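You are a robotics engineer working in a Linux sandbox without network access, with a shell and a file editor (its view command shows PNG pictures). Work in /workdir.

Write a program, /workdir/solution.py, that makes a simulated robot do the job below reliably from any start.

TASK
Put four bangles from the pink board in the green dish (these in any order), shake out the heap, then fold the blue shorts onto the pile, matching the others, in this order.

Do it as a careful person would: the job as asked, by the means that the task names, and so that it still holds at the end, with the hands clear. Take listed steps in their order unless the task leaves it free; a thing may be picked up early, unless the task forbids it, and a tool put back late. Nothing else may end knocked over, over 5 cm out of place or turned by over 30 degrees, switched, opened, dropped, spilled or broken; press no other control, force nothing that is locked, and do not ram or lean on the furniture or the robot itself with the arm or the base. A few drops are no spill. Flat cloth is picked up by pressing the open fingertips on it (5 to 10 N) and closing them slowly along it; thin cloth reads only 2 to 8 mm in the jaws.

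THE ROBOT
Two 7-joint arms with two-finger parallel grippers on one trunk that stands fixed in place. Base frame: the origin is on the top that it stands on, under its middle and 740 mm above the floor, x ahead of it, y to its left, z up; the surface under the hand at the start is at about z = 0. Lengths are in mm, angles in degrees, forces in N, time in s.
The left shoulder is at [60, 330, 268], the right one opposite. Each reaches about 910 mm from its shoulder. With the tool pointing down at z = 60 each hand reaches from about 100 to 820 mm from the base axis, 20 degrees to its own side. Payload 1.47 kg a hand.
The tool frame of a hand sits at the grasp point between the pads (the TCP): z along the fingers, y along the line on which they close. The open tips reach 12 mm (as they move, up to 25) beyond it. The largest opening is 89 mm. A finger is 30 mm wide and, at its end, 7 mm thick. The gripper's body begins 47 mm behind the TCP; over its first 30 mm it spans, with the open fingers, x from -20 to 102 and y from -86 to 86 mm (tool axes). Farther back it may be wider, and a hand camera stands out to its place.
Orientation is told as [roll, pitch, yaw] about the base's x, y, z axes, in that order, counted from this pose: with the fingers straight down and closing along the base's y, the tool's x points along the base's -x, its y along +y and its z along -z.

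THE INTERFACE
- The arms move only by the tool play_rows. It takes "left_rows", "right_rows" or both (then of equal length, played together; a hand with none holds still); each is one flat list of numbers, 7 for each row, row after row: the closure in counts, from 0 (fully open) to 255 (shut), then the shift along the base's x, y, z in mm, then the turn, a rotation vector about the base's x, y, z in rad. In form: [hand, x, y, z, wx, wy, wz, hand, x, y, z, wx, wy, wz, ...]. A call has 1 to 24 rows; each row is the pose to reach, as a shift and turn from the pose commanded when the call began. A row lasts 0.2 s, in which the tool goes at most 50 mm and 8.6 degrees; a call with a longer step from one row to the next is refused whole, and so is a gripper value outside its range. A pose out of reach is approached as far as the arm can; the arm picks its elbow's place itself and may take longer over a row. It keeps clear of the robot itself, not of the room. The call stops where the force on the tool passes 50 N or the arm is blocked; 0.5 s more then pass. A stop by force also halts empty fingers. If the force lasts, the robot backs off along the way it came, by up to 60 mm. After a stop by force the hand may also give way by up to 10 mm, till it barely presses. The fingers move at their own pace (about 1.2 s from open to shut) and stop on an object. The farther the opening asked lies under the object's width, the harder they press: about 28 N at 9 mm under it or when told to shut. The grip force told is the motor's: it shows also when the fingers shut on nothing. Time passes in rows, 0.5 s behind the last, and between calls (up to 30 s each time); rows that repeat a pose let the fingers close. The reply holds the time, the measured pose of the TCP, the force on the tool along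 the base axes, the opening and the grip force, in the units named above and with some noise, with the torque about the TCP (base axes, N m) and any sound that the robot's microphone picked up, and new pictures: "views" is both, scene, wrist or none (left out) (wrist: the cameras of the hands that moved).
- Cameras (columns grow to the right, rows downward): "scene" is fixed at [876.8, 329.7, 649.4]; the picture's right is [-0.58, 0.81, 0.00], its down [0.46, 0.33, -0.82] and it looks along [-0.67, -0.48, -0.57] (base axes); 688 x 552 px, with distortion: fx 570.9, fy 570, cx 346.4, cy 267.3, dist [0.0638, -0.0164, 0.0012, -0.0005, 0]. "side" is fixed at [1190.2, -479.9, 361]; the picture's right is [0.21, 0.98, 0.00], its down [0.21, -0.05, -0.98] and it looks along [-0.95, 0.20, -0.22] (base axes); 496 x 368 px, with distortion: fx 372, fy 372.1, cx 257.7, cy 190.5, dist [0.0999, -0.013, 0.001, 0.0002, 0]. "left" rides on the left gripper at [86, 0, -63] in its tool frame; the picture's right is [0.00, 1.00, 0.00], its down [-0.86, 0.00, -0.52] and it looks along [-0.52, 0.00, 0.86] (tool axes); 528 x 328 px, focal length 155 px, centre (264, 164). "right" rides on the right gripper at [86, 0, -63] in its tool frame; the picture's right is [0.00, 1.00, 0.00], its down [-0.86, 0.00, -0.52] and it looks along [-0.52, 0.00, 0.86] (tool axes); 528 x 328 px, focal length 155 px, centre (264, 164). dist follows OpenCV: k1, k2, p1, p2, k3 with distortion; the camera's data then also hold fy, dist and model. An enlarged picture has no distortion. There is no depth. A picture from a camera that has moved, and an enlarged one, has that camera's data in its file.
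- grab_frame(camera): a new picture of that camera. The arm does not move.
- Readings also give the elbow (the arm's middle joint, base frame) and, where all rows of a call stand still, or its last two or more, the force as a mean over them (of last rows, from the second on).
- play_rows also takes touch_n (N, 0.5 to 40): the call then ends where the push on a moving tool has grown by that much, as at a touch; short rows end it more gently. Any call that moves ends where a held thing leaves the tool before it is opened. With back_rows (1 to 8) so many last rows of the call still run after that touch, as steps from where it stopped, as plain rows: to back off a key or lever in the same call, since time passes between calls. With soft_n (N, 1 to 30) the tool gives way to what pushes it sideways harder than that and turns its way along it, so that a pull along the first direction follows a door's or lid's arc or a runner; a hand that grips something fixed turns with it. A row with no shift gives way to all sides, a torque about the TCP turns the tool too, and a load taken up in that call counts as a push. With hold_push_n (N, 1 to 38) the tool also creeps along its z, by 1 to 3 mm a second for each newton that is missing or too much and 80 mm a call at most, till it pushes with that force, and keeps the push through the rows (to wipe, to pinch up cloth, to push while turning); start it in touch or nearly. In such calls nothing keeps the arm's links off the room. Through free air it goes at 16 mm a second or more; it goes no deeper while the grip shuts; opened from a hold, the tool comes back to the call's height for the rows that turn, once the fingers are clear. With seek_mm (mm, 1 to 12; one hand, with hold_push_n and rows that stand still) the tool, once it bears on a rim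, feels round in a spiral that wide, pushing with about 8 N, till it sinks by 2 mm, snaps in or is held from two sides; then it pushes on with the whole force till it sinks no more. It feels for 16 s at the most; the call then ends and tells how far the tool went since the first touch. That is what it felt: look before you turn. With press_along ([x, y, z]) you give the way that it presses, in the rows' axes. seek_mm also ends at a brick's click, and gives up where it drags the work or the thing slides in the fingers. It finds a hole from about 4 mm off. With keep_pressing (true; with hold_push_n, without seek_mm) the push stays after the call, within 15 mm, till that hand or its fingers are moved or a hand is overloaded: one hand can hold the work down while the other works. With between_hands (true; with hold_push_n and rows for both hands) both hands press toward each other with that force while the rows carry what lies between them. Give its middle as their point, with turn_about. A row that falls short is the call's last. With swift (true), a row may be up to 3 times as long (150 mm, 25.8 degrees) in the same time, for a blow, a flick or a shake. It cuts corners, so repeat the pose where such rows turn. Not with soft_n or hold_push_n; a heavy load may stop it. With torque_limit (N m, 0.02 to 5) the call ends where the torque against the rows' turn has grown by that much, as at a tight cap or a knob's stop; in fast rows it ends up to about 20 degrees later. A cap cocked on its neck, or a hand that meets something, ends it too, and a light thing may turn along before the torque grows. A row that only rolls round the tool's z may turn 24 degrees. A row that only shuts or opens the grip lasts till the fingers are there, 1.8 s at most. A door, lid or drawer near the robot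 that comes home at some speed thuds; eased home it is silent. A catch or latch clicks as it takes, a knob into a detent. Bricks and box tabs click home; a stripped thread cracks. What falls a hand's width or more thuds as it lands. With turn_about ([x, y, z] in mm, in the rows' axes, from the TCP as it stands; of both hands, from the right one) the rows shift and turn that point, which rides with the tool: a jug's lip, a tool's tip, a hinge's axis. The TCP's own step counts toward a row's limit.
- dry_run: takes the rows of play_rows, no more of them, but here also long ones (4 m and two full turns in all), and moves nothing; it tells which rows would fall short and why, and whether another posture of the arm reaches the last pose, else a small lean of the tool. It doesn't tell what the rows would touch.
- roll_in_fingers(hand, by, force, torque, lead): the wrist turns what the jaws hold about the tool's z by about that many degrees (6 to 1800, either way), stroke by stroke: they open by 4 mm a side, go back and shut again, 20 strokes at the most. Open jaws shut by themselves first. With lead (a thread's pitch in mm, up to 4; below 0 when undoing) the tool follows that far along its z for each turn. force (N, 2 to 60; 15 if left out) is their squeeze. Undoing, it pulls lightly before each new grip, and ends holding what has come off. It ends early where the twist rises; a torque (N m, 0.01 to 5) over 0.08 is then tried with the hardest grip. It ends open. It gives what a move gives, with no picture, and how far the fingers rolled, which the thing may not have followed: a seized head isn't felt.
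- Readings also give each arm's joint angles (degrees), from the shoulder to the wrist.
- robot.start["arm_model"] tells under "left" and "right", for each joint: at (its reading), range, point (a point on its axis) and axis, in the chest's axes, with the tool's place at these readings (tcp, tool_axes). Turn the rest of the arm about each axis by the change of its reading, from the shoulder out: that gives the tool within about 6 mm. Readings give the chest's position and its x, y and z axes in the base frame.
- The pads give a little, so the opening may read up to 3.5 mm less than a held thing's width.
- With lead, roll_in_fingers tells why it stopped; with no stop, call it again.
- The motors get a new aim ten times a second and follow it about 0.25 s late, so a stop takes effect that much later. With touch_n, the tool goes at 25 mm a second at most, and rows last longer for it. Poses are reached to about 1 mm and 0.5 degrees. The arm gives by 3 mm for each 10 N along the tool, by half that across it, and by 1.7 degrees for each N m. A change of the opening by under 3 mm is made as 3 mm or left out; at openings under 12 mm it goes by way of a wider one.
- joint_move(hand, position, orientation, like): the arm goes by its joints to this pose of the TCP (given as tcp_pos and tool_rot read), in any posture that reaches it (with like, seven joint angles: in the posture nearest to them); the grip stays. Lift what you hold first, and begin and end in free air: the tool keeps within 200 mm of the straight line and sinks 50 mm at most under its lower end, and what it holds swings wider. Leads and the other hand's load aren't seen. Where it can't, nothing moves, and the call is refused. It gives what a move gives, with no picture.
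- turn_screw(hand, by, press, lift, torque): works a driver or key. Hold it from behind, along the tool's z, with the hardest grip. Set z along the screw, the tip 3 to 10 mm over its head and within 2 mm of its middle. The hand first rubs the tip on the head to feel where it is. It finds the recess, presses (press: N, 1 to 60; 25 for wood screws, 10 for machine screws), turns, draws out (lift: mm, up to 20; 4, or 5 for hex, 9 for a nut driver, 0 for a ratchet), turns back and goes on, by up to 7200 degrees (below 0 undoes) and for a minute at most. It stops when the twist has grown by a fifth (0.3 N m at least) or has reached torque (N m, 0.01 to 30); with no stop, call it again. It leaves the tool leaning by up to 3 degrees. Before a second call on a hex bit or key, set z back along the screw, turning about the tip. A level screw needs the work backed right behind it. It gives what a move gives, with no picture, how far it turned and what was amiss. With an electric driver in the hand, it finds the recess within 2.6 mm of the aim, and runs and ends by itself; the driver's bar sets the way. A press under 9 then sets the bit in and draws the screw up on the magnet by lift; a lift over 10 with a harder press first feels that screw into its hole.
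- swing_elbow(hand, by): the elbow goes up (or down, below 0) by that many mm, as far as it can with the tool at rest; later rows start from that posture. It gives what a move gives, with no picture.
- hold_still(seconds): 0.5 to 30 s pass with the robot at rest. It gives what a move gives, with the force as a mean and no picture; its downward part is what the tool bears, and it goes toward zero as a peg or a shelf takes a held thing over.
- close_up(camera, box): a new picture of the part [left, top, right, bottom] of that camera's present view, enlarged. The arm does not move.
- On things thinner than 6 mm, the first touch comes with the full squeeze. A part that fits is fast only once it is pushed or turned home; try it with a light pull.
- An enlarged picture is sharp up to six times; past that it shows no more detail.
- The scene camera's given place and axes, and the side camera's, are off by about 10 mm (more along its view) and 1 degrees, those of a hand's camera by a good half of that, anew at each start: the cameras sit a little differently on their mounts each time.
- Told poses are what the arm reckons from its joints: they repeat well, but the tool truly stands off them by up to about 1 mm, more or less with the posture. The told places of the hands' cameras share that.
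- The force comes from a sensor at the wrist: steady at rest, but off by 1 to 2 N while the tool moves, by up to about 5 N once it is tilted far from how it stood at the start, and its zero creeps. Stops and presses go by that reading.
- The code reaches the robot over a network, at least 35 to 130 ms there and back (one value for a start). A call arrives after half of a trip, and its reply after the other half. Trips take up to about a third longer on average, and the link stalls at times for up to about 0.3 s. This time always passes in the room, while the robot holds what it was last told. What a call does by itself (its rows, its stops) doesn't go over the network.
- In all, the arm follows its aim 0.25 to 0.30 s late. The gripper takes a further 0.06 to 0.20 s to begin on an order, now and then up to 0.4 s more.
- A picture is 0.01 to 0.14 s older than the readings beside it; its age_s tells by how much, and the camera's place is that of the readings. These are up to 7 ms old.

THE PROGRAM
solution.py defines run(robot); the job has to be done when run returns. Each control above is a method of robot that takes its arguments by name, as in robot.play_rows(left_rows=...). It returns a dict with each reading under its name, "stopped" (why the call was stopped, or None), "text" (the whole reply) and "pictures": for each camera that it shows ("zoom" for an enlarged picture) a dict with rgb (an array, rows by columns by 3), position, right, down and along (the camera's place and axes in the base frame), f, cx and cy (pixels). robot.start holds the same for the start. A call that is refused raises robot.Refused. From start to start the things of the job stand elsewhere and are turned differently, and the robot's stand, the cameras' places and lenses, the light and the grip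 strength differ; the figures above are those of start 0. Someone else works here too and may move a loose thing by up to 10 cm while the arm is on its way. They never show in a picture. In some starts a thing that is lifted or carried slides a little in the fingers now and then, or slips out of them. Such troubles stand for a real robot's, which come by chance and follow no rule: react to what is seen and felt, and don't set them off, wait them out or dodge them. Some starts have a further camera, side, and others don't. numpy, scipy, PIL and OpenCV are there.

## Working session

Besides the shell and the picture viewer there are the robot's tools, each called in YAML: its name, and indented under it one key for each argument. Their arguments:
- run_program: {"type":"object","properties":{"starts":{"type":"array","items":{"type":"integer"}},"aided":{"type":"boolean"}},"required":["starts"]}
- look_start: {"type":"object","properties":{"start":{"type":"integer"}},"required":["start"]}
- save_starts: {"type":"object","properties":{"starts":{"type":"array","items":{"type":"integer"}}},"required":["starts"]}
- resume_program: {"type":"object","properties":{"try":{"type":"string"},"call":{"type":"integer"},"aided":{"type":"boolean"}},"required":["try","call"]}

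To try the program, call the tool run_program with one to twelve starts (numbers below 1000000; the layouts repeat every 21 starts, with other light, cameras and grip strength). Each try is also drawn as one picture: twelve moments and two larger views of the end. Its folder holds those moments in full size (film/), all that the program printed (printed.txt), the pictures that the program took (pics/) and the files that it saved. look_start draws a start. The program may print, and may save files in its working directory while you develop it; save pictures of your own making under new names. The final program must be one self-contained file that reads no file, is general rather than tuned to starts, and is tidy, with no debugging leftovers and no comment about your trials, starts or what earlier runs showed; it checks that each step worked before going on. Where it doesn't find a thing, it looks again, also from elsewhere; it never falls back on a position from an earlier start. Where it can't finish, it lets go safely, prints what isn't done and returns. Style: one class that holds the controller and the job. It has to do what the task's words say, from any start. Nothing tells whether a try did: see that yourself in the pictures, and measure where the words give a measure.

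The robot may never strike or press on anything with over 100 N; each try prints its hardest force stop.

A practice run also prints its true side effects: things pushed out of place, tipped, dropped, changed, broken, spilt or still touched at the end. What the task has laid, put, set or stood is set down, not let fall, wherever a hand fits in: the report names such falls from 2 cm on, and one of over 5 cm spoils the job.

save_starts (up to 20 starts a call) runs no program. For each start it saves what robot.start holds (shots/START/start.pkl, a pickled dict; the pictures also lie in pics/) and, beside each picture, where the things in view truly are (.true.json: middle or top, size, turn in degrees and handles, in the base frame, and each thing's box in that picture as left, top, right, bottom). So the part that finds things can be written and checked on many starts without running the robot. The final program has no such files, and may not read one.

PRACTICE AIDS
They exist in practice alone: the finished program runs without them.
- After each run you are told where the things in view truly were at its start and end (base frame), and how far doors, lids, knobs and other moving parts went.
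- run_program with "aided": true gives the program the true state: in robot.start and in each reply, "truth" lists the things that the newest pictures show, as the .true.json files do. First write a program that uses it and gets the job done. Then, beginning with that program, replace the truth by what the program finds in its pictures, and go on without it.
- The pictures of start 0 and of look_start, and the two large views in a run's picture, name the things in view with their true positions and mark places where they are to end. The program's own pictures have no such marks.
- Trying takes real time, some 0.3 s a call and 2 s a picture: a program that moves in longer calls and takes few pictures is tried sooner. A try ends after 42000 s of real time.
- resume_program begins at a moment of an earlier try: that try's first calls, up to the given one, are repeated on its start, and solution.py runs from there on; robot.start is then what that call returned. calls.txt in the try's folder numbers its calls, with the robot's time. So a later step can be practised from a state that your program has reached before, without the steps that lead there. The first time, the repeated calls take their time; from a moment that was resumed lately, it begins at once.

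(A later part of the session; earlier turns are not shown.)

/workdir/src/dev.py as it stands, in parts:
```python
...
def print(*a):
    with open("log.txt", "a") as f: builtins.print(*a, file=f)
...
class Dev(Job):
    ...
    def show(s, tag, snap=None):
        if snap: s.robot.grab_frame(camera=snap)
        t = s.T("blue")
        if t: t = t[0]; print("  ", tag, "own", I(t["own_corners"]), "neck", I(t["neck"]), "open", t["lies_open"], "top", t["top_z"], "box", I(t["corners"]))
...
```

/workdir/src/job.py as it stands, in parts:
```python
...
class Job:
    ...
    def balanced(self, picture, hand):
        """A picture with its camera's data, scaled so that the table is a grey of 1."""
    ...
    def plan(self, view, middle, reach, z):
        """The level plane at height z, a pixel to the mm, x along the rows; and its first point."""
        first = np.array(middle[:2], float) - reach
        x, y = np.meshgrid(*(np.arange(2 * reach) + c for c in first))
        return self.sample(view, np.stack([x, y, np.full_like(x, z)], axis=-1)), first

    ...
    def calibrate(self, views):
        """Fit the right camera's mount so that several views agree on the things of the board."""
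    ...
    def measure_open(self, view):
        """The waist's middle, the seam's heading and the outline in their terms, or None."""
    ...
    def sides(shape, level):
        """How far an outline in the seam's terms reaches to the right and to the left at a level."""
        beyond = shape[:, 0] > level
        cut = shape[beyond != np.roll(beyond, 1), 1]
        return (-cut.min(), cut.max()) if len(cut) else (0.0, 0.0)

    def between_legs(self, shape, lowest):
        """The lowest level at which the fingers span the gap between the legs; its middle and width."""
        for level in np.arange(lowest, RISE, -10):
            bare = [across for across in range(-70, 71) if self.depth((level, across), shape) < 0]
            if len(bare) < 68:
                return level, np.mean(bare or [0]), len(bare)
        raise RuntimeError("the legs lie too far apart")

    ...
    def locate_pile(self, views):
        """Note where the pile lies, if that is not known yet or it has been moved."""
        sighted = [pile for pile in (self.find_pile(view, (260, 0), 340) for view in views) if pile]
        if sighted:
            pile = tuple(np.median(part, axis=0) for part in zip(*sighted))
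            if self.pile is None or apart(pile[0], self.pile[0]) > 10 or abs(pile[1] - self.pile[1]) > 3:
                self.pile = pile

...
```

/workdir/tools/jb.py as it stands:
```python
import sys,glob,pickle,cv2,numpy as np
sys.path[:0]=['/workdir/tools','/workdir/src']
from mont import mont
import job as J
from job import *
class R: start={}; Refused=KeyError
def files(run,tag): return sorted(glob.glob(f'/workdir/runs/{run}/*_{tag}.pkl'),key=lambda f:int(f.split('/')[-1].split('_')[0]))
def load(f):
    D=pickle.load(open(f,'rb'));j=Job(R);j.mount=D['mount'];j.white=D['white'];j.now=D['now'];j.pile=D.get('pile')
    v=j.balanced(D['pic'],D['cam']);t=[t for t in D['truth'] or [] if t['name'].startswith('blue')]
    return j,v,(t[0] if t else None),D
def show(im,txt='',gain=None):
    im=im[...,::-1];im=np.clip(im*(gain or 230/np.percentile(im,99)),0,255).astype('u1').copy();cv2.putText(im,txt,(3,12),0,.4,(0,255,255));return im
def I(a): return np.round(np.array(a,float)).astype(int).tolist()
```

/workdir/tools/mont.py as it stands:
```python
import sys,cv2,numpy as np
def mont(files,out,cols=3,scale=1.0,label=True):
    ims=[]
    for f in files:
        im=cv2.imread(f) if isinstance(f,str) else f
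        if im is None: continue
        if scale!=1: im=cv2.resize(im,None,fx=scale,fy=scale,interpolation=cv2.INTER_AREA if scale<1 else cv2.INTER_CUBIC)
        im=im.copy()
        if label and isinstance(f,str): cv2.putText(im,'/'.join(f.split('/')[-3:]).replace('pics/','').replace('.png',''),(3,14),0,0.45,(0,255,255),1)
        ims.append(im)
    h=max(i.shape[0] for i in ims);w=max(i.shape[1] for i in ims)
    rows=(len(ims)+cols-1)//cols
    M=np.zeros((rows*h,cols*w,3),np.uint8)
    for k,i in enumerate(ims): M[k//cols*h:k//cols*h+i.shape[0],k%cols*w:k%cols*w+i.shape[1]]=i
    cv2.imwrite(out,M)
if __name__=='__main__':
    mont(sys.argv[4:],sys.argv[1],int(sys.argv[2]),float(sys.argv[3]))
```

run_program:
  starts: [20,57,58,59,60,61,63,64,65,66,67,68]

```text
start 20: the program ran to its end; ended at 381 s after 218 calls; force stops 0; side effects: none; picture: runs/066_start20/film.png
truly, at the start (base frame, mm): bangle middle [534.0, -112.0, 15.0], turned -25.0 degrees; keep dish top [485.0, 127.0, 10.0], turned 91.0 degrees; bangle middle [540.0, -4.0, 15.0], turned -39.0 degrees; bangle middle [441.0, -13.0, 15.0], turned -89.0 degrees; bangle middle [403.0, -306.0, 9.0], turned 179.0 degrees; blue denim shorts middle [147.0, -744.0, 33.0], its own corners (two of the hem, then the upper outer ends) [[56.0, -776.0, 1.0], [172.0, -802.0, 1.0], [202.0, -743.0, 3.0], [55.0, -641.0, 6.0]], the middle of its top edge [218.0, -667.0, 1.0], 24% lying open; folded cream shorts middle [250.0, 38.0, 34.0], turned 93.0 degrees; folded black shorts middle [259.0, 42.0, 15.0], turned 90.0 degrees; pink board middle [336.0, 33.0, 3.0], turned 91.0 degrees; green dish middle [485.0, 127.0, 19.0], turned 91.0 degrees
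truly, at the end (base frame, mm): bangle middle [516.0, 160.0, 19.0], turned -35.0 degrees; keep dish top [485.0, 127.0, 10.0], turned 91.0 degrees; bangle middle [453.0, 158.0, 19.0], turned -86.0 degrees; bangle middle [517.0, 97.0, 19.0], turned -27.0 degrees; bangle middle [456.0, 96.0, 19.0], turned -180.0 degrees; blue denim shorts middle [247.0, 27.0, 58.0], its own corners (two of the hem, then the upper outer ends) [[144.0, 179.0, 28.0], [202.0, 139.0, 45.0], [136.0, 84.0, 89.0], [122.0, 70.0, 55.0]], the middle of its top edge [120.0, -88.0, 68.0], 29% lying open; folded cream shorts middle [250.0, 38.0, 34.0], turned 93.0 degrees; folded black shorts middle [259.0, 42.0, 15.0], turned 90.0 degrees; yellow small plug middle [341.0, 345.0, 6.0], turned 90.0 degrees; yellow wide plug middle [340.0, 405.0, 6.0], turned 90.0 degrees; white small plug middle [339.0, 459.0, 6.0], turned 90.0 degrees; pink board middle [336.0, 33.0, 3.0], turned 91.0 degrees; yellow lead middle [459.0, 375.0, 2.0]; white wide plug middle [340.0, 519.0, 6.0], turned 90.0 degrees; white lead middle [460.0, 489.0, 2.0]; green dish middle [485.0, 127.0, 19.0], turned 91.0 degrees
truly, parts that move: pink mailer front wall turns from 90 (shut) to 0 (open) degrees: 0 at the start, 0 to 0 on the way, 0 at the end; pink mailer right front ear turns from 90 (shut) to 0 (open) degrees: -0 at the start, -0 to -0 on the way, -0 at the end; pink mailer left front ear turns from 90 (shut) to 0 (open) degrees: -0 at the start, -0 to -0 on the way, -0 at the end
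The bangles are in the dish and the shorts lie folded on the pile.

start 57: the program ran to its end; ended at 311 s after 197 calls; force stops 0; side effects: none; picture: runs/066_start57/film.png
truly, at the start (base frame, mm): bangle middle [551.0, -183.0, 15.0], turned -119.0 degrees; keep dish top [475.0, 39.0, 10.0], turned 91.0 degrees; bangle middle [479.0, -325.0, 9.0], turned 141.0 degrees; bangle middle [515.0, -100.0, 15.0], turned -89.0 degrees; bangle middle [429.0, -100.0, 15.0], turned -89.0 degrees; blue denim shorts middle [214.0, -847.0, 32.0], its own corners (two of the hem, then the upper outer ends) [[151.0, -919.0, 2.0], [265.0, -885.0, 1.0], [262.0, -819.0, 3.0], [84.0, -802.0, 6.0]], the middle of its top edge [239.0, -745.0, 1.0], 24% lying open; folded cream shorts middle [239.0, -47.0, 34.0], turned 92.0 degrees; folded black shorts middle [248.0, -44.0, 15.0], turned 89.0 degrees; pink board middle [324.0, -53.0, 3.0], turned 91.0 degrees; green dish middle [475.0, 39.0, 19.0], turned 91.0 degrees
truly, at the end (base frame, mm): bangle middle [507.0, 72.0, 19.0], turned -88.0 degrees; keep dish top [475.0, 39.0, 10.0], turned 91.0 degrees; bangle middle [443.0, 70.0, 19.0], turned -87.0 degrees; bangle middle [508.0, 9.0, 19.0], turned -118.0 degrees; bangle middle [445.0, 9.0, 19.0], turned 137.0 degrees; blue denim shorts middle [243.0, -62.0, 59.0], its own corners (two of the hem, then the upper outer ends) [[172.0, 96.0, 49.0], [189.0, 66.0, 45.0], [138.0, -8.0, 79.0], [97.0, -37.0, 56.0]], the middle of its top edge [125.0, -176.0, 63.0], 28% lying open; folded cream shorts middle [239.0, -47.0, 34.0], turned 92.0 degrees; folded black shorts middle [248.0, -44.0, 15.0], turned 89.0 degrees; yellow wide plug middle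 [340.0, 355.0, 6.0], turned 90.0 degrees; yellow small plug middle [341.0, 295.0, 6.0], turned 90.0 degrees; white small plug middle [339.0, 409.0, 6.0], turned 90.0 degrees; white wide plug middle [340.0, 469.0, 6.0], turned 90.0 degrees; yellow lead middle [459.0, 325.0, 2.0]; pink board middle [324.0, -53.0, 3.0], turned 91.0 degrees; white lead middle [460.0, 439.0, 2.0]
truly, parts that move: pink mailer front wall turns from 90 (shut) to 0 (open) degrees: 0 at the start, 0 to 0 on the way, 0 at the end; pink mailer left front ear turns from 90 (shut) to 0 (open) degrees: -0 at the start, -0 to -0 on the way, -0 at the end; pink mailer right front ear turns from 90 (shut) to 0 (open) degrees: -0 at the start, -0 to -0 on the way, -0 at the end; pink mailer left outer wall turns from 90 (shut) to 0 (open) degrees: 0 at the start, 0 to 0 on the way, 0 at the end; pink mailer left inner wall turns from 90 (shut) to 0 (open) degrees: 0 at the start, 0 to 0 on the way, 0 at the end
The bangles are in the dish and the shorts lie folded on the pile.

start 58: the program ran to its end; ended at 422 s after 245 calls; force stops 0; side effects: none; picture: runs/066_start58/film.png
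truly, at the start (base frame, mm): bangle middle [429.0, 38.0, 15.0], turned -86.0 degrees; keep dish top [467.0, 179.0, 10.0], turned 94.0 degrees; bangle middle [515.0, 42.0, 15.0], turned -86.0 degrees; bangle middle [413.0, -258.0, 9.0], turned 119.0 degrees; bangle middle [557.0, -37.0, 15.0], turned -143.0 degrees; blue denim shorts middle [230.0, -715.0, 33.0], its own corners (two of the hem, then the upper outer ends) [[137.0, -740.0, 1.0], [250.0, -775.0, 1.0], [285.0, -718.0, 3.0], [146.0, -605.0, 6.0]], the middle of its top edge [307.0, -644.0, 1.0], 24% lying open; folded cream shorts middle [236.0, 80.0, 34.0], turned 95.0 degrees; pink board middle [322.0, 78.0, 3.0], turned 94.0 degrees; folded black shorts middle [244.0, 84.0, 15.0], turned 93.0 degrees; green dish middle [467.0, 179.0, 19.0], turned 94.0 degrees
truly, at the end (base frame, mm): bangle middle [439.0, 146.0, 19.0], turned -46.0 degrees; keep dish top [467.0, 179.0, 10.0], turned 94.0 degrees; bangle middle [496.0, 213.0, 19.0], turned -126.0 degrees; bangle middle [433.0, 207.0, 19.0], turned -136.0 degrees; bangle middle [501.0, 150.0, 19.0], turned 122.0 degrees; blue denim shorts middle [237.0, 60.0, 56.0], its own corners (two of the hem, then the upper outer ends) [[114.0, 168.0, 74.0], [161.0, 175.0, 45.0], [118.0, 98.0, 100.0], [99.0, 100.0, 62.0]], the middle of its top edge [120.0, -59.0, 62.0], 28% lying open; folded cream shorts middle [236.0, 80.0, 34.0], turned 95.0 degrees; folded black shorts middle [244.0, 84.0, 15.0], turned 93.0 degrees; yellow small plug middle [341.0, 395.0, 6.0], turned 90.0 degrees; yellow wide plug middle [340.0, 455.0, 6.0], turned 90.0 degrees; pink board middle [322.0, 78.0, 3.0], turned 94.0 degrees; yellow lead middle [459.0, 425.0, 2.0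]; white small plug middle [339.0, 509.0, 6.0], turned 90.0 degrees; green dish middle [467.0, 179.0, 19.0], turned 94.0 degrees; white wide plug middle [340.0, 569.0, 6.0], turned 90.0 degrees
The bangles are in the dish and the shorts lie folded on the pile.

start 59: the program ran to its end; ended at 319 s after 195 calls; force stops 0; side effects: none; picture: runs/066_start59/film.png
truly, at the start (base frame, mm): bangle middle [439.0, -127.0, 15.0], turned -89.0 degrees; keep dish top [479.0, 94.0, 10.0], turned 91.0 degrees; bangle middle [526.0, -128.0, 15.0], turned -89.0 degrees; bangle middle [520.0, -45.0, 15.0], turned -89.0 degrees; bangle middle [434.0, -45.0, 15.0], turned -89.0 degrees; blue denim shorts middle [236.0, -782.0, 33.0], its own corners (two of the hem, then the upper outer ends) [[180.0, -860.0, 2.0], [290.0, -816.0, 1.0], [281.0, -750.0, 3.0], [102.0, -750.0, 6.0]], the middle of its top edge [251.0, -678.0, 1.0], 24% lying open; green dish middle [479.0, 94.0, 19.0], turned 91.0 degrees; pink board middle [329.0, 1.0, 3.0], turned 91.0 degrees; folded cream shorts middle [243.0, 6.0, 34.0], turned 93.0 degrees; folded black shorts middle [252.0, 10.0, 15.0], turned 90.0 degrees
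truly, at the end (base frame, mm): bangle middle [509.0, 124.0, 19.0], turned -173.0 degrees; keep dish top [479.0, 94.0, 10.0], turned 91.0 degrees; bangle middle [448.0, 124.0, 19.0], turned -101.0 degrees; bangle middle [510.0, 62.0, 19.0], turned -55.0 degrees; bangle middle [448.0, 61.0, 19.0], turned -94.0 degrees; blue denim shorts middle [252.0, -7.0, 56.0], its own corners (two of the hem, then the upper outer ends) [[169.0, 145.0, 66.0], [199.0, 134.0, 45.0], [138.0, 46.0, 92.0], [103.0, 6.0, 69.0]], the middle of its top edge [127.0, -132.0, 63.0], 29% lying open; folded cream shorts middle [243.0, 6.0, 34.0], turned 92.0 degrees; folded black shorts middle [252.0, 10.0, 15.0], turned 90.0 degrees; yellow small plug middle [341.0, 345.0, 6.0], turned 90.0 degrees; yellow wide plug middle [340.0, 405.0, 6.0], turned 90.0 degrees; white small plug middle [339.0, 459.0, 6.0], turned 90.0 degrees; pink board middle [329.0, 1.0, 3.0], turned 91.0 degrees; yellow lead middle [459.0, 375.0, 2.0]; white wide plug middle [340.0, 519.0, 6.0], turned 90.0 degrees; white lead middle [460.0, 489.0, 2.0]
truly, parts that move: pink mailer front wall turns from 90 (shut) to 0 (open) degrees: 0 at the start, 0 to 0 on the way, 0 at the end; pink mailer left front ear turns from 90 (shut) to 0 (open) degrees: -0 at the start, -0 to -0 on the way, -0 at the end; pink mailer right front ear turns from 90 (shut) to 0 (open) degrees: -0 at the start, -0 to -0 on the way, -0 at the end; pink mailer left outer wall turns from 90 (shut) to 0 (open) degrees: 0 at the start, 0 to 0 on the way, 0 at the end; pink mailer left wall top turns from 90 (shut) to 0 (open) degrees: 0 at the start, 0 to 0 on the way, 0 at the end; pink mailer left inner wall turns from 90 (shut) to 0 (open) degrees: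 0 at the start, 0 to 0 on the way, 0 at the end
The bangles are in the dish and the shorts lie folded on the pile.

start 60: the program ran to its end; ended at 328 s after 203 calls; force stops 0; side effects: none; picture: runs/066_start60/film.png
truly, at the start (base frame, mm): bangle middle [539.0, -202.0, 15.0], turned -90.0 degrees; keep dish top [497.0, 21.0, 10.0], turned 90.0 degrees; bangle middle [534.0, -119.0, 15.0], turned -90.0 degrees; bangle middle [443.0, -331.0, 9.0], turned 77.0 degrees; bangle middle [448.0, -116.0, 15.0], turned -90.0 degrees; blue denim shorts middle [151.0, -845.0, 33.0], its own corners (two of the hem, then the upper outer ends) [[59.0, -872.0, 1.0], [173.0, -905.0, 1.0], [206.0, -847.0, 3.0], [65.0, -737.0, 6.0]], the middle of its top edge [227.0, -772.0, 1.0], 24% lying open; green dish middle [497.0, 21.0, 19.0], turned 90.0 degrees; pink board middle [345.0, -67.0, 3.0], turned 90.0 degrees; folded cream shorts middle [259.0, -59.0, 34.0], turned 91.0 degrees; folded black shorts middle [269.0, -58.0, 15.0], turned 88.0 degrees
truly, at the end (base frame, mm): bangle middle [528.0, 54.0, 19.0], turned -88.0 degrees; keep dish top [497.0, 21.0, 10.0], turned 90.0 degrees; bangle middle [466.0, 54.0, 19.0], turned -85.0 degrees; bangle middle [529.0, -8.0, 19.0], turned -90.0 degrees; bangle middle [467.0, -8.0, 19.0], turned 82.0 degrees; blue denim shorts middle [268.0, -73.0, 57.0], its own corners (two of the hem, then the upper outer ends) [[193.0, 93.0, 64.0], [221.0, 60.0, 45.0], [156.0, -16.0, 87.0], [124.0, -52.0, 56.0]], the middle of its top edge [147.0, -191.0, 62.0], 29% lying open; folded cream shorts middle [259.0, -60.0, 34.0], turned 91.0 degrees; folded black shorts middle [269.0, -58.0, 15.0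], turned 88.0 degrees; yellow wide plug middle [340.0, 355.0, 6.0], turned 90.0 degrees; yellow small plug middle [341.0, 295.0, 6.0], turned 90.0 degrees; white small plug middle [339.0, 409.0, 6.0], turned 90.0 degrees; white wide plug middle [340.0, 469.0, 6.0], turned 90.0 degrees; yellow lead middle [459.0, 325.0, 2.0]; pink board middle [345.0, -67.0, 3.0], turned 90.0 degrees; white lead middle [460.0, 439.0, 2.0]
truly, parts that move: pink mailer front wall turns from 90 (shut) to 0 (open) degrees: 0 at the start, 0 to 0 on the way, 0 at the end; pink mailer left front ear turns from 90 (shut) to 0 (open) degrees: -0 at the start, -0 to -0 on the way, -0 at the end; pink mailer right front ear turns from 90 (shut) to 0 (open) degrees: -0 at the start, -0 to -0 on the way, -0 at the end; pink mailer left inner wall turns from 90 (shut) to 0 (open) degrees: 0 at the start, 0 to 0 on the way, 0 at the end; pink mailer left outer wall turns from 90 (shut) to 0 (open) degrees: 0 at the start, 0 to 0 on the way, 0 at the end
The bangles are in the dish and the shorts lie folded on the pile.

start 61: the program ran to its end; ended at 330 s after 201 calls; force stops 0; side effects: none; picture: runs/066_start61/film.png
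truly, at the start (base frame, mm): bangle middle [524.0, -32.0, 15.0], turned -90.0 degrees; keep dish top [486.0, 108.0, 10.0], turned 90.0 degrees; bangle middle [399.0, -304.0, 9.0], turned 61.0 degrees; bangle middle [528.0, -115.0, 15.0], turned -90.0 degrees; bangle middle [438.0, -30.0, 15.0], turned -90.0 degrees; blue denim shorts middle [224.0, -784.0, 33.0], its own corners (two of the hem, then the upper outer ends) [[132.0, -810.0, 1.0], [245.0, -844.0, 1.0], [279.0, -787.0, 3.0], [139.0, -675.0, 6.0]], the middle of its top edge [300.0, -712.0, 1.0], 24% lying open; green dish middle [486.0, 108.0, 19.0], turned 90.0 degrees; pink board middle [334.0, 19.0, 3.0], turned 90.0 degrees; folded cream shorts middle [248.0, 26.0, 34.0], turned 91.0 degrees; folded black shorts middle [258.0, 28.0, 15.0], turned 88.0 degrees
truly, at the end (base frame, mm): bangle middle [519.0, 138.0, 19.0], turned -91.0 degrees; keep dish top [486.0, 108.0, 10.0], turned 90.0 degrees; bangle middle [456.0, 139.0, 19.0], turned -84.0 degrees; bangle middle [518.0, 77.0, 19.0], turned -93.0 degrees; bangle middle [455.0, 77.0, 19.0], turned 66.0 degrees; blue denim shorts middle [259.0, 14.0, 57.0], its own corners (two of the hem, then the upper outer ends) [[174.0, 170.0, 67.0], [209.0, 163.0, 45.0], [143.0, 69.0, 79.0], [122.0, 52.0, 55.0]], the middle of its top edge [134.0, -104.0, 68.0], 28% lying open; folded cream shorts middle [248.0, 26.0, 34.0], turned 91.0 degrees; folded black shorts middle [258.0, 28.0, 15.0], turned 88.0 degrees; yellow small plug middle [341.0, 345.0, 6.0], turned 90.0 degrees; yellow wide plug middle [340.0, 405.0, 6.0], turned 90.0 degrees; white small plug middle [339.0, 459.0, 6.0], turned 90.0 degrees; pink board middle [334.0, 19.0, 3.0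], turned 90.0 degrees; yellow lead middle [459.0, 375.0, 2.0]; white wide plug middle [340.0, 519.0, 6.0], turned 90.0 degrees; white lead middle [460.0, 489.0, 2.0]
truly, parts that move: pink mailer front wall turns from 90 (shut) to 0 (open) degrees: 0 at the start, 0 to 0 on the way, 0 at the end; pink mailer right front ear turns from 90 (shut) to 0 (open) degrees: -0 at the start, -0 to -0 on the way, -0 at the end; pink mailer left front ear turns from 90 (shut) to 0 (open) degrees: -0 at the start, -0 to -0 on the way, -0 at the end; pink mailer left inner wall turns from 90 (shut) to 0 (open) degrees: 0 at the start, 0 to 0 on the way, 0 at the end; pink mailer left wall top turns from 90 (shut) to 0 (open) degrees: 0 at the start, 0 to 0 on the way, 0 at the end; pink mailer left outer wall turns from 90 (shut) to 0 (open) degrees: 0 at the start, 0 to 0 on the way, 0 at the end
The bangles are in the dish and the shorts lie folded on the pile.

start 63: the program ran to its end; ended at 392 s after 245 calls; force stops 0; side effects: none; picture: runs/066_start63/film.png
truly, at the start (base frame, mm): bangle middle [531.0, -172.0, 14.0], turned 71.0 degrees; keep dish top [488.0, 99.0, 10.0], turned 86.0 degrees; bangle middle [431.0, -35.0, 15.0], turned -94.0 degrees; bangle middle [530.0, -62.0, 15.0], turned 27.0 degrees; bangle middle [430.0, -318.0, 9.0], turned 39.0 degrees; blue denim shorts middle [187.0, -687.0, 33.0], its own corners (two of the hem, then the upper outer ends) [[115.0, -749.0, 1.0], [232.0, -732.0, 1.0], [238.0, -666.0, 3.0], [64.0, -624.0, 6.0]], the middle of its top edge [225.0, -589.0, 1.0], 24% lying open; green dish middle [488.0, 99.0, 19.0], turned 86.0 degrees; pink board middle [330.0, 19.0, 3.0], turned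 86.0 degrees; folded cream shorts middle [245.0, 32.0, 34.0], turned 88.0 degrees; folded black shorts middle [253.0, 29.0, 15.0], turned 85.0 degrees
truly, at the end (base frame, mm): bangle middle [523.0, 127.0, 19.0], turned 29.0 degrees; keep dish top [488.0, 99.0, 10.0], turned 86.0 degrees; bangle middle [460.0, 131.0, 19.0], turned 70.0 degrees; bangle middle [519.0, 64.0, 19.0], turned 42.0 degrees; bangle middle [456.0, 69.0, 19.0], turned -50.0 degrees; blue denim shorts middle [252.0, 16.0, 57.0], its own corners (two of the hem, then the upper outer ends) [[163.0, 156.0, 71.0], [189.0, 171.0, 46.0], [146.0, 74.0, 96.0], [114.0, 48.0, 66.0]], the middle of its top edge [113.0, -68.0, 63.0], 30% lying open; folded cream shorts middle [245.0, 32.0, 34.0], turned 88.0 degrees; folded black shorts middle [253.0, 29.0, 15.0], turned 85.0 degrees; yellow small plug middle [341.0, 345.0, 6.0], turned 90.0 degrees; yellow wide plug middle [340.0, 405.0, 6.0], turned 90.0 degrees; white small plug middle [339.0, 459.0, 6.0], turned 90.0 degrees; pink board middle [330.0, 19.0, 3.0], turned 86.0 degrees; yellow lead middle [459.0, 375.0, 2.0]; white wide plug middle [340.0, 519.0, 6.0], turned 90.0 degrees; white lead middle [460.0, 489.0, 2.0]
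truly, parts that move: pink mailer front wall turns from 90 (shut) to 0 (open) degrees: 0 at the start, 0 to 0 on the way, 0 at the end; pink mailer left front ear turns from 90 (shut) to 0 (open) degrees: -0 at the start, -0 to -0 on the way, -0 at the end; pink mailer right front ear turns from 90 (shut) to 0 (open) degrees: -0 at the start, -0 to -0 on the way, -0 at the end
The bangles are in the dish and the shorts lie folded on the pile.

start 64: the program ran to its end; ended at 2493 s after 1560 calls; force stops 0; side effects: none; picture: runs/066_start64/film.png
truly, at the start (base frame, mm): bangle middle [553.0, -103.0, 13.0], turned 87.0 degrees; keep dish top [471.0, 159.0, 10.0], turned 89.0 degrees; bangle middle [424.0, -60.0, 15.0], turned -91.0 degrees; bangle middle [507.0, 18.0, 15.0], turned -91.0 degrees; bangle middle [421.0, 22.0, 15.0], turned -91.0 degrees; blue denim shorts middle [241.0, -706.0, 33.0], its own corners (two of the hem, then the upper outer ends) [[173.0, -774.0, 1.0], [289.0, -748.0, 1.0], [290.0, -682.0, 3.0], [114.0, -652.0, 6.0]], the middle of its top edge [272.0, -606.0, 1.0], 24% lying open; pink board middle [318.0, 71.0, 3.0], turned 89.0 degrees; folded cream shorts middle [232.0, 80.0, 34.0], turned 90.0 degrees; folded black shorts middle [242.0, 81.0, 15.0], turned 88.0 degrees; green dish middle [471.0, 159.0, 19.0], turned 89.0 degrees
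truly, at the end (base frame, mm): bangle middle [504.0, 189.0, 19.0], turned -89.0 degrees; keep dish top [471.0, 159.0, 10.0], turned 89.0 degrees; bangle middle [442.0, 191.0, 19.0], turned -102.0 degrees; bangle middle [503.0, 128.0, 19.0], turned -52.0 degrees; bangle middle [440.0, 129.0, 19.0], turned 81.0 degrees; blue denim shorts middle [302.0, -631.0, 29.0], its own corners (two of the hem, then the upper outer ends) [[318.0, -637.0, 1.0], [116.0, -713.0, 12.0], [452.0, -603.0, 69.0], [294.0, -522.0, 8.0]], the middle of its top edge [442.0, -531.0, 10.0], 33% lying open; yellow small plug middle [341.0, 395.0, 6.0], turned 90.0 degrees; yellow wide plug middle [340.0, 455.0, 6.0], turned 90.0 degrees; yellow lead middle [459.0, 425.0, 2.0]; green dish middle [471.0, 159.0, 19.0], turned 89.0 degrees; folded cream shorts middle [232.0, 80.0, 34.0], turned 90.0 degrees
truly, parts that move: pink mailer left front ear turns from 90 (shut) to 0 (open) degrees: -0 at the start, -0 to -0 on the way, -0 at the end
with the shorts: stopped in row 15 (right hand): the held thing left the tool; the commanded pose is now the measured one
with the shorts: the shorts do not lie open
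with the shorts: the hands do not hold the waistband's ends
with the shorts: the waistband's other end was not caught
with the shorts: the hands do not hold the waistband's ends
with the shorts: the waistband's other end was not caught
Not done: folding the shorts onto the pile (no attempt at the shorts came out right).

start 65: the program ran to its end; ended at 2426 s after 1565 calls; force stops 0; side effects: none; picture: runs/066_start65/film.png
truly, at the start (base frame, mm): bangle middle [571.0, -136.0, 15.0], turned -28.0 degrees; keep dish top [486.0, -1.0, 10.0], turned 91.0 degrees; bangle middle [531.0, -223.0, 15.0], turned -89.0 degrees; bangle middle [472.0, -364.0, 9.0], turned -30.0 degrees; bangle middle [439.0, -139.0, 15.0], turned -89.0 degrees; blue denim shorts middle [248.0, -807.0, 33.0], its own corners (two of the hem, then the upper outer ends) [[186.0, -879.0, 1.0], [300.0, -845.0, 1.0], [296.0, -778.0, 3.0], [117.0, -763.0, 6.0]], the middle of its top edge [272.0, -704.0, 1.0], 24% lying open; green dish middle [486.0, -1.0, 19.0], turned 91.0 degrees; pink board middle [335.0, -92.0, 3.0], turned 91.0 degrees; folded cream shorts middle [249.0, -86.0, 34.0], turned 92.0 degrees; folded black shorts middle [259.0, -83.0, 15.0], turned 89.0 degrees; yellow small plug middle [341.0, 295.0, 6.0], turned 90.0 degrees; yellow lead middle [459.0, 325.0, 2.0]
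truly, at the end (base frame, mm): bangle middle [516.0, 31.0, 19.0], turned -128.0 degrees; keep dish top [486.0, -1.0, 10.0], turned 91.0 degrees; bangle middle [453.0, 30.0, 19.0], turned -20.0 degrees; bangle middle [516.0, -32.0, 19.0], turned -93.0 degrees; bangle middle [453.0, -33.0, 19.0], turned -28.0 degrees; blue denim shorts middle [250.0, -657.0, 22.0], its own corners (two of the hem, then the upper outer ends) [[265.0, -523.0, 23.0], [283.0, -587.0, 3.0], [376.0, -675.0, 69.0], [49.0, -674.0, 11.0]], the middle of its top edge [212.0, -672.0, 43.0], 35% lying open; yellow wide plug middle [340.0, 355.0, 6.0], turned 90.0 degrees; yellow small plug middle [341.0, 295.0, 6.0], turned 90.0 degrees; white small plug middle [339.0, 409.0, 6.0], turned 90.0 degrees; white wide plug middle [340.0, 469.0, 6.0], turned 90.0 degrees; yellow lead middle [459.0, 325.0, 2.0]
with the shorts: the halves do not lie together
with the shorts: stopped in row 16 (right hand): the held thing left the tool; the commanded pose is now the measured one
with the shorts: the shorts do not lie open
with the shorts: the waistband's other end was not caught
with the shorts: the hands do not hold the waistband's ends
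with the shorts: no end of the waistband shows
Not done: folding the shorts onto the pile (no attempt at the shorts came out right).

start 66: the program ran to its end; ended at 340 s after 211 calls; force stops 0; side effects: none; picture: runs/066_start66/film.png
truly, at the start (base frame, mm): bangle middle [527.0, -122.0, 15.0], turned 119.0 degrees; keep dish top [482.0, 121.0, 10.0], turned 87.0 degrees; bangle middle [543.0, -23.0, 15.0], turned 15.0 degrees; bangle middle [427.0, -14.0, 15.0], turned -93.0 degrees; bangle middle [426.0, -96.0, 15.0], turned -93.0 degrees; blue denim shorts middle [143.0, -727.0, 33.0], its own corners (two of the hem, then the upper outer ends) [[99.0, -812.0, 2.0], [201.0, -752.0, 1.0], [182.0, -689.0, 3.0], [5.0, -715.0, 6.0]], the middle of its top edge [142.0, -622.0, 1.0], 24% lying open; green dish middle [482.0, 121.0, 19.0], turned 87.0 degrees; pink board middle [326.0, 40.0, 3.0], turned 87.0 degrees; folded cream shorts middle [241.0, 52.0, 34.0], turned 88.0 degrees; folded black shorts middle [249.0, 50.0, 15.0], turned 85.0 degrees
truly, at the end (base frame, mm): bangle middle [519.0, 148.0, 19.0], turned 165.0 degrees; keep dish top [483.0, 121.0, 10.0], turned 87.0 degrees; bangle middle [457.0, 152.0, 19.0], turned 17.0 degrees; bangle middle [514.0, 86.0, 19.0], turned -59.0 degrees; bangle middle [452.0, 90.0, 19.0], turned 114.0 degrees; blue denim shorts middle [249.0, 35.0, 57.0], its own corners (two of the hem, then the upper outer ends) [[177.0, 189.0, 78.0], [201.0, 181.0, 45.0], [128.0, 87.0, 93.0], [104.0, 72.0, 66.0]], the middle of its top edge [116.0, -80.0, 62.0], 29% lying open; folded cream shorts middle [241.0, 52.0, 34.0], turned 88.0 degrees; folded black shorts middle [249.0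, 50.0, 15.0], turned 85.0 degrees; yellow small plug middle [341.0, 395.0, 6.0], turned 90.0 degrees; yellow wide plug middle [340.0, 455.0, 6.0], turned 90.0 degrees; pink board middle [326.0, 40.0, 3.0], turned 87.0 degrees; yellow lead middle [459.0, 425.0, 2.0]; white small plug middle [339.0, 509.0, 6.0], turned 90.0 degrees; white wide plug middle [340.0, 569.0, 6.0], turned 90.0 degrees; green dish middle [483.0, 121.0, 19.0], turned 87.0 degrees
The bangles are in the dish and the shorts lie folded on the pile.

start 67: the program ran to its end; ended at 349 s after 220 calls; force stops 0; side effects: none; picture: runs/066_start67/film.png
truly, at the start (base frame, mm): bangle middle [429.0, -249.0, 9.0], turned 140.0 degrees; keep dish top [464.0, 177.0, 10.0], turned 94.0 degrees; bangle middle [521.0, -43.0, 15.0], turned -86.0 degrees; bangle middle [425.0, 36.0, 15.0], turned -86.0 degrees; bangle middle [547.0, 45.0, 15.0], turned -112.0 degrees; blue denim shorts middle [115.0, -661.0, 33.0], its own corners (two of the hem, then the upper outer ends) [[43.0, -723.0, 1.0], [160.0, -706.0, 1.0], [166.0, -640.0, 3.0], [-8.0, -598.0, 6.0]], the middle of its top edge [153.0, -563.0, 1.0], 24% lying open; folded cream shorts middle [232.0, 79.0, 34.0], turned 95.0 degrees; pink board middle [318.0, 77.0, 3.0], turned 94.0 degrees; folded black shorts middle [241.0, 85.0, 15.0], turned 92.0 degrees; green dish middle [464.0, 177.0, 19.0], turned 94.0 degrees
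truly, at the end (base frame, mm): bangle middle [436.0, 144.0, 19.0], turned -92.0 degrees; keep dish top [464.0, 177.0, 10.0], turned 94.0 degrees; bangle middle [493.0, 211.0, 19.0], turned -81.0 degrees; bangle middle [430.0, 206.0, 19.0], turned -81.0 degrees; bangle middle [498.0, 149.0, 19.0], turned 147.0 degrees; blue denim shorts middle [238.0, 64.0, 57.0], its own corners (two of the hem, then the upper outer ends) [[148.0, 220.0, 58.0], [185.0, 200.0, 45.0], [117.0, 104.0, 86.0], [95.0, 76.0, 53.0]], the middle of its top edge [123.0, -72.0, 68.0], 29% lying open; folded cream shorts middle [232.0, 79.0, 34.0], turned 95.0 degrees; folded black shorts middle [241.0, 85.0, 15.0], turned 92.0 degrees; yellow small plug middle [341.0, 395.0, 6.0], turned 90.0 degrees; yellow wide plug middle [340.0, 455.0, 6.0], turned 90.0 degrees; pink board middle [318.0, 77.0, 3.0], turned 94.0 degrees; yellow lead middle [459.0, 425.0, 2.0]; white small plug middle [339.0, 509.0, 6.0], turned 90.0 degrees; green dish middle [464.0, 177.0, 19.0], turned 94.0 degrees; white wide plug middle [340.0, 569.0, 6.0], turned 90.0 degrees
truly, parts that move: pink mailer front wall turns from 90 (shut) to 0 (open) degrees: 0 at the start, 0 to 0 on the way, 0 at the end; pink mailer right front ear turns from 90 (shut) to 0 (open) degrees: -0 at the start, -0 to -0 on the way, -0 at the end; pink mailer left front ear turns from 90 (shut) to 0 (open) degrees: -0 at the start, -0 to -0 on the way, -0 at the end; pink mailer left inner wall turns from 90 (shut) to 0 (open) degrees: 0 at the start, 0 to 0 on the way, 0 at the end; pink mailer left outer wall turns from 90 (shut) to 0 (open) degrees: 0 at the start, 0 to 0 on the way, 0 at the end
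The bangles are in the dish and the shorts lie folded on the pile.

start 68: the program ran to its end; ended at 389 s after 236 calls; force stops 0; side effects: none; picture: runs/066_start68/film.png
truly, at the start (base frame, mm): bangle middle [516.0, 38.0, 15.0], turned -89.0 degrees; keep dish top [477.0, 178.0, 10.0], turned 91.0 degrees; bangle middle [522.0, -45.0, 15.0], turned -89.0 degrees; bangle middle [401.0, -269.0, 9.0], turned 169.0 degrees; bangle middle [430.0, 39.0, 15.0], turned -89.0 degrees; blue denim shorts middle [173.0, -789.0, 27.0], its own corners (two of the hem, then the upper outer ends) [[86.0, -826.0, -1.0], [205.0, -830.0, -14.0], [229.0, -781.0, 3.0], [72.0, -692.0, 6.0]], the middle of its top edge [237.0, -703.0, 1.0], 23% lying open; folded cream shorts middle [240.0, 92.0, 34.0], turned 92.0 degrees; pink board middle [326.0, 86.0, 3.0], turned 91.0 degrees; folded black shorts middle [249.0, 95.0, 15.0], turned 89.0 degrees; green dish middle [477.0, 178.0, 19.0], turned 91.0 degrees
truly, at the end (base frame, mm): bangle middle [507.0, 209.0, 19.0], turned -84.0 degrees; keep dish top [477.0, 178.0, 10.0], turned 91.0 degrees; bangle middle [444.0, 209.0, 19.0], turned -83.0 degrees; bangle middle [507.0, 147.0, 19.0], turned -91.0 degrees; bangle middle [445.0, 147.0, 19.0], turned 161.0 degrees; blue denim shorts middle [244.0, 82.0, 57.0], its own corners (two of the hem, then the upper outer ends) [[153.0, 240.0, 65.0], [191.0, 225.0, 45.0], [129.0, 125.0, 99.0], [115.0, 117.0, 57.0]], the middle of its top edge [115.0, -41.0, 68.0], 29% lying open; folded cream shorts middle [240.0, 92.0, 34.0], turned 92.0 degrees; folded black shorts middle [249.0, 95.0, 15.0], turned 89.0 degrees; yellow small plug middle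 [341.0, 395.0, 6.0], turned 90.0 degrees; yellow wide plug middle [340.0, 455.0, 6.0], turned 90.0 degrees; pink board middle [326.0, 86.0, 3.0], turned 91.0 degrees; yellow lead middle [459.0, 425.0, 2.0]; white small plug middle [339.0, 509.0, 6.0], turned 90.0 degrees; green dish middle [477.0, 178.0, 19.0], turned 91.0 degrees; white wide plug middle [340.0, 569.0, 6.0], turned 90.0 degrees
truly, parts that move: pink mailer front wall turns from 90 (shut) to 0 (open) degrees: 0 at the start, 0 to 0 on the way, 0 at the end; pink mailer right front ear turns from 90 (shut) to 0 (open) degrees: -0 at the start, -0 to -0 on the way, -0 at the end; pink mailer left front ear turns from 90 (shut) to 0 (open) degrees: -0 at the start, -0 to -0 on the way, -0 at the end
with a bangle: stopped in row 4 (right hand): the held thing left the tool; the commanded pose is now the measured one
The bangles are in the dish and the shorts lie folded on the pile.
```

```bash
cd /workdir; for s in 64 65; do ls runs/066_start$s/pics | wc -l; cat runs/066_start$s/printed.txt; ls runs/066_start$s/film; done; sed -n 95,135p runs/066_start64/calls.txt | tr '\n' ';'
```

```text
726
with the shorts: stopped in row 15 (right hand): the held thing left the tool; the commanded pose is now the measured one
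with the shorts: the shorts do not lie open
with the shorts: the hands do not hold the waistband's ends
with the shorts: the waistband's other end was not caught
with the shorts: the hands do not hold the waistband's ends
with the shorts: the waistband's other end was not caught
Not done: folding the shorts onto the pile (no attempt at the shorts came out right).
00_0s.png
01_69s.png
02_118s.png
03_251s.png
04_392s.png
05_673s.png
06_831s.png
07_1136s.png
08_1406s.png
09_1920s.png
10_2241s.png
11_2493s.png
706
with the shorts: the halves do not lie together
with the shorts: stopped in row 16 (right hand): the held thing left the tool; the commanded pose is now the measured one
with the shorts: the shorts do not lie open
with the shorts: the waistband's other end was not caught
with the shorts: the hands do not hold the waistband's ends
with the shorts: no end of the waistband shows
Not done: folding the shorts onto the pile (no attempt at the shorts came out right).
00_0s.png
01_69s.png
02_117s.png
03_244s.png
04_377s.png
05_642s.png
06_793s.png
07_1088s.png
08_1339s.png
09_1832s.png
10_2144s.png
11_2426s.png
95 112.8 s play_rows;96 112.9 s grab_frame;97 114.4 s play_rows;98 114.4 s grab_frame;99 114.5 s close_up;100 116.8 s play_rows;101 116.9 s grab_frame;102 117.0 s close_up;103 118.4 s play_rows;104 121.4 s play_rows;105 122.9 s play_rows;106 128.5 s play_rows;107 129.8 s play_rows;108 133.8 s play_rows;109 135.2 s play_rows;110 136.0 s play_rows;111 137.6 s play_rows;112 138.5 s play_rows;113 140.7 s play_rows;114 140.8 s grab_frame;115 141.9 s joint_move;116 142.9 s play_rows;117 143.0 s grab_frame;118 143.1 s close_up;119 144.4 s play_rows;120 144.5 s grab_frame;121 145.7 s play_rows;122 145.8 s grab_frame;123 145.9 s close_up;124 149.0 s play_rows;125 150.8 s play_rows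;126 154.8 s play_rows;127 157.2 s play_rows;128 158.6 s play_rows;129 160.0 s play_rows;130 163.8 s play_rows;131 164.6 s play_rows;132 165.4 s play_rows;133 166.3 s play_rows;134 169.7 s play_rows;135 174.7 s play_rows;
```

View /workdir/runs/066_start65/film.png

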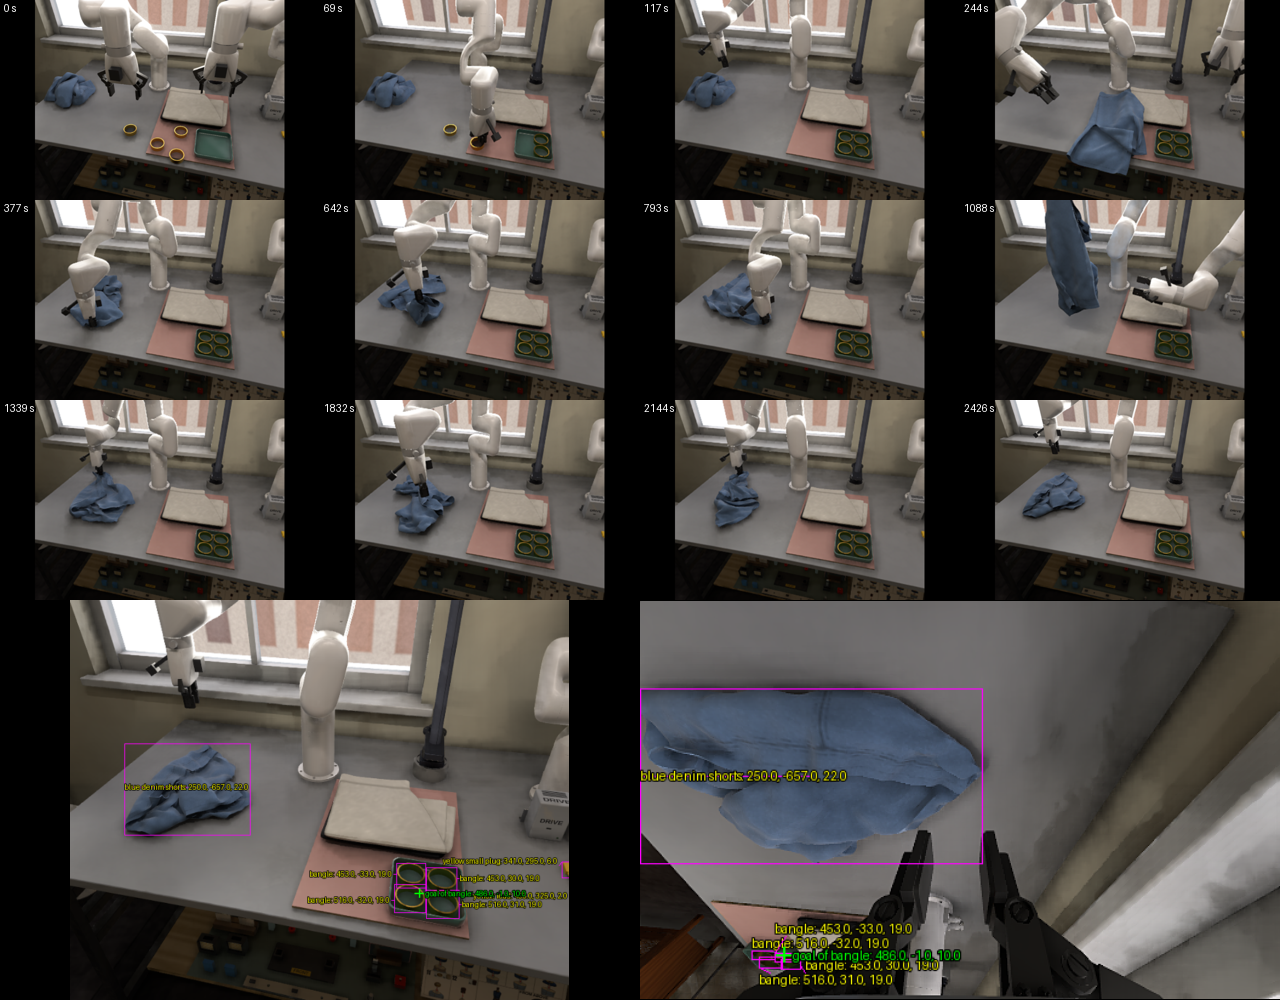

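```bash
cd /workdir; for s in 20 57 58 59 60 61 63 64 65 66 67 68; do echo $s $(stat -c %y runs/066_start$s/film.png | cut -c1-19) first-pic $(stat -c %y runs/066_start$s/pics/$(ls runs/066_start$s/pics | sort -n | head -1) | cut -c12-19) last-pic $(stat -c %y runs/066_start$s/pics/$(ls runs/066_start$s/pics | sort -n| tail -1) | cut -c12-19); done; for f in $(ls runs/066_start64/pics | grep json | sort -n | awk 'NR%25==0'); do n=${f%%_*}; echo $f $(stat -c %y runs/066_start64/pics/$f | cut -c12-19) $(grep "^$((10#$n)) " runs/066_start64/calls.txt); done; nproc; uptime
```

```text
20 1970-01-01 00:00:00 first-pic 00:00:00 last-pic 00:00:00
57 1970-01-01 00:00:00 first-pic 00:00:00 last-pic 00:00:00
58 1970-01-01 00:00:00 first-pic 00:00:00 last-pic 00:00:00
59 1970-01-01 00:00:00 first-pic 00:00:00 last-pic 00:00:00
60 1970-01-01 00:00:00 first-pic 00:00:00 last-pic 00:00:00
61 1970-01-01 00:00:00 first-pic 00:00:00 last-pic 00:00:00
63 1970-01-01 00:00:00 first-pic 00:00:00 last-pic 00:00:00
64 1970-01-01 00:00:00 first-pic 00:00:00 last-pic 00:00:00
65 1970-01-01 00:00:00 first-pic 00:00:00 last-pic 00:00:00
66 1970-01-01 00:00:00 first-pic 00:00:00 last-pic 00:00:00
67 1970-01-01 00:00:00 first-pic 00:00:00 last-pic 00:00:00
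68 1970-01-01 00:00:00 first-pic 00:00:00 last-pic 00:00:00
087_zoom.json 00:00:00 87 100.7 s play_rows
200_right.json 00:00:00 200 272.4 s grab_frame
336_right.json 00:00:00 336 505.3 s play_rows
439_zoom.json 00:00:00 439 673.3 s play_rows
553_zoom.json 00:00:00 553 842.7 s close_up
672_right.json 00:00:00 672 1036.4 s play_rows
831_right.json 00:00:00 831 1337.6 s play_rows
926_right.json 00:00:00 926 1476.7 s play_rows
1035_zoom.json 00:00:00 1035 1648.0 s play_rows
1151_right.json 00:00:00 1151 1839.5 s play_rows
1255_right.json 00:00:00 1255 1996.2 s grab_frame
1357_right.json 00:00:00 1357 2162.5 s play_rows
1468_right.json 00:00:00 1468 2353.9 s joint_move
1581_right.json 00:00:00
2
 21:22:37 up 1 day,  3:55,  0 users,  load average: 0.10, 0.03, 0.01
```

```bash
cd /workdir
cat > tools/cl.py <<'EOF'
import sys,glob,json,os
sys.path[:0]=['/workdir/tools']
from jb import *
def pics(run):
    fs=sorted(glob.glob(f'/workdir/runs/{run}/pics/*.png'),key=lambda f:int(os.path.basename(f).split('_')[0]))
    return [(int(os.path.basename(f).split('_')[0]),os.path.basename(f).split('_')[1][:-4],f) for f in fs]
def pic(f):
    P=json.load(open(f[:-4]+'.json'));P['rgb']=cv2.imread(f)[...,::-1].copy();return P
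def job(run):
    j=Job(R);L=[p for p in pics(run) if p[0]>0]
    j.balanced(pic([p for p in L if p[1]=='left'][0][2]),'left')
    V=[j.balanced(pic(p[2]),'right') for p in [p for p in L if p[1]=='right'][:3]]
    j.calibrate(V);j.locate_pile(V);return j,L
EOF
python3 - <<'EOF'
import sys;sys.path[:0]=['/workdir/tools']
from cl import *
for s in (64,65):
    L=pics(f'066_start{s}')
    print(s,[(n,c,I(json.load(open(f[:-4]+'.json'))['position'])) for n,c,f in L if 75<n<215 and c!='right'])
EOF
sed -n 95,200p runs/066_start65/calls.txt | awk '{printf "%s:%s:%s ",$1,$2,substr($4,1,1)}'
```

```text
64 [(87, 'zoom', [472, 160, 252]), (111, 'zoom', [473, 160, 252]), (118, 'zoom', [236, -712, 431]), (121, 'zoom', [193, -716, 213]), (140, 'zoom', [215, -706, 469]), (146, 'zoom', [214, -707, 469]), (169, 'zoom', [214, -626, 522]), (176, 'zoom', [213, -627, 522]), (180, 'zoom', [123, -746, 213]), (203, 'zoom', [270, -613, 522]), (208, 'zoom', [337, -539, 214])]
65 [(85, 'zoom', [484, -1, 252]), (108, 'zoom', [485, -2, 252]), (115, 'zoom', [243, -822, 424]), (119, 'zoom', [200, -822, 212]), (132, 'left', [573, -170, 294]), (134, 'left', [494, -105, 295]), (136, 'left', [381, -94, 294]), (158, 'zoom', [390, -340, 501]), (197, 'zoom', [391, -370, 461]), (208, 'zoom', [391, -371, 462])]
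95:114.3:g 96:114.4:c 97:116.5:p 98:116.6:g 99:116.7:c 100:118.1:p 101:121.1:p 102:123.1:p 103:124.4:p 104:125.8:p 105:129.4:p 106:132.8:p 107:135.8:h 108:140.2:p 109:140.3:g 110:141.7:p 111:141.8:g 112:143.2:p 113:143.2:g 114:146.3:p 115:149.3:h 116:151.9:p 117:154.5:p 118:155.3:p 119:159.8:p 120:160.6:p 121:161.4:p 122:162.2:p 123:165.1:p 124:167.6:p 125:172.7:p 126:174.2:p 127:175.7:p 128:177.9:p 129:179.8:j 130:180.8:p 131:180.9:g 132:181.0:c 133:183.4:j 134:184.2:p 135:185.4:p 136:188.1:p 137:190.3:p 138:192.1:p 139:193.1:p 140:194.7:p 141:197.5:j 142:200.1:p 143:203.1:p 144:205.5:p 145:208.6:p 146:209.6:p 147:211.0:p 148:214.2:p 149:216.4:p 150:219.1:p 151:222.3:p 152:223.1:p 153:224.9:p 154:226.1:p 155:226.9:p 156:230.7:p 157:235.6:p 158:236.8:p 159:239.6:p 160:242.2:j 161:243.5:p 162:245.8:j 163:247.4:p 164:247.4:g 165:247.5:c 166:250.1:j 167:251.4:p 168:252.7:p 169:255.1:p 170:257.5:p 171:259.9:p 172:261.2:p 173:264.2:p 174:264.2:g 175:264.3:c 176:266.0:p 177:266.8:p 178:268.2:p 179:269.0:p 180:271.8:p 181:273.5:j 182:275.8:j 183:276.8:p 184:276.8:g 185:279.3:p 186:279.3:g 187:279.4:c 188:281.9:j 189:282.9:p 190:283.0:g 191:283.0:c 192:286.5:p 193:289.4:p 194:290.8:p 195:291.6:p 196:292.8:p 197:297.0:p 198:297.5:p 199:298.3:p 200:299.9:p 
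```

```bash
cd /workdir; python3 - <<'EOF'
import sys;sys.path[:0]=['/workdir/tools']
from cl import *
out=[]
for s,ns in ((65,(158,197)),(64,(118,121,146))):
    j,L=job(f'066_start{s}')
    for n,c,f in L:
        if n in ns:
            v=j.balanced(pic(f),'right'); o=v['origin']
            im,first=j.plan(v,o,340 if o[2]>300 else 130,8); im=cv2.resize(show(im,f'{s}:{n}'),(500,500))
            out.append(im)
            if s==65 and n==158:
                r=j.measure_open(v); print(I(r[0]),r[1],[I(j.sides(r[2],l)) for l in (40,150,250,335,400)], j.between_legs(r[2],min(400,576-r[0][0])), j.pile)
out.append(cv2.resize(cv2.imread('runs/066_start65/film/03_244s.png')[150:520,200:570],(500,500)))
mont(out,'tmp/a.png',3)
EOF
```

```text
[182, -326, 0] 0 [[192, 175], [241, 207], [264, 226], [285, 225], [281, 228]] (np.float64(394.1205363918157), np.float64(0.5), 44) (array([ 388.96361478, -240.15484079,   38.        ]), np.float64(1.2387554606489666))
```

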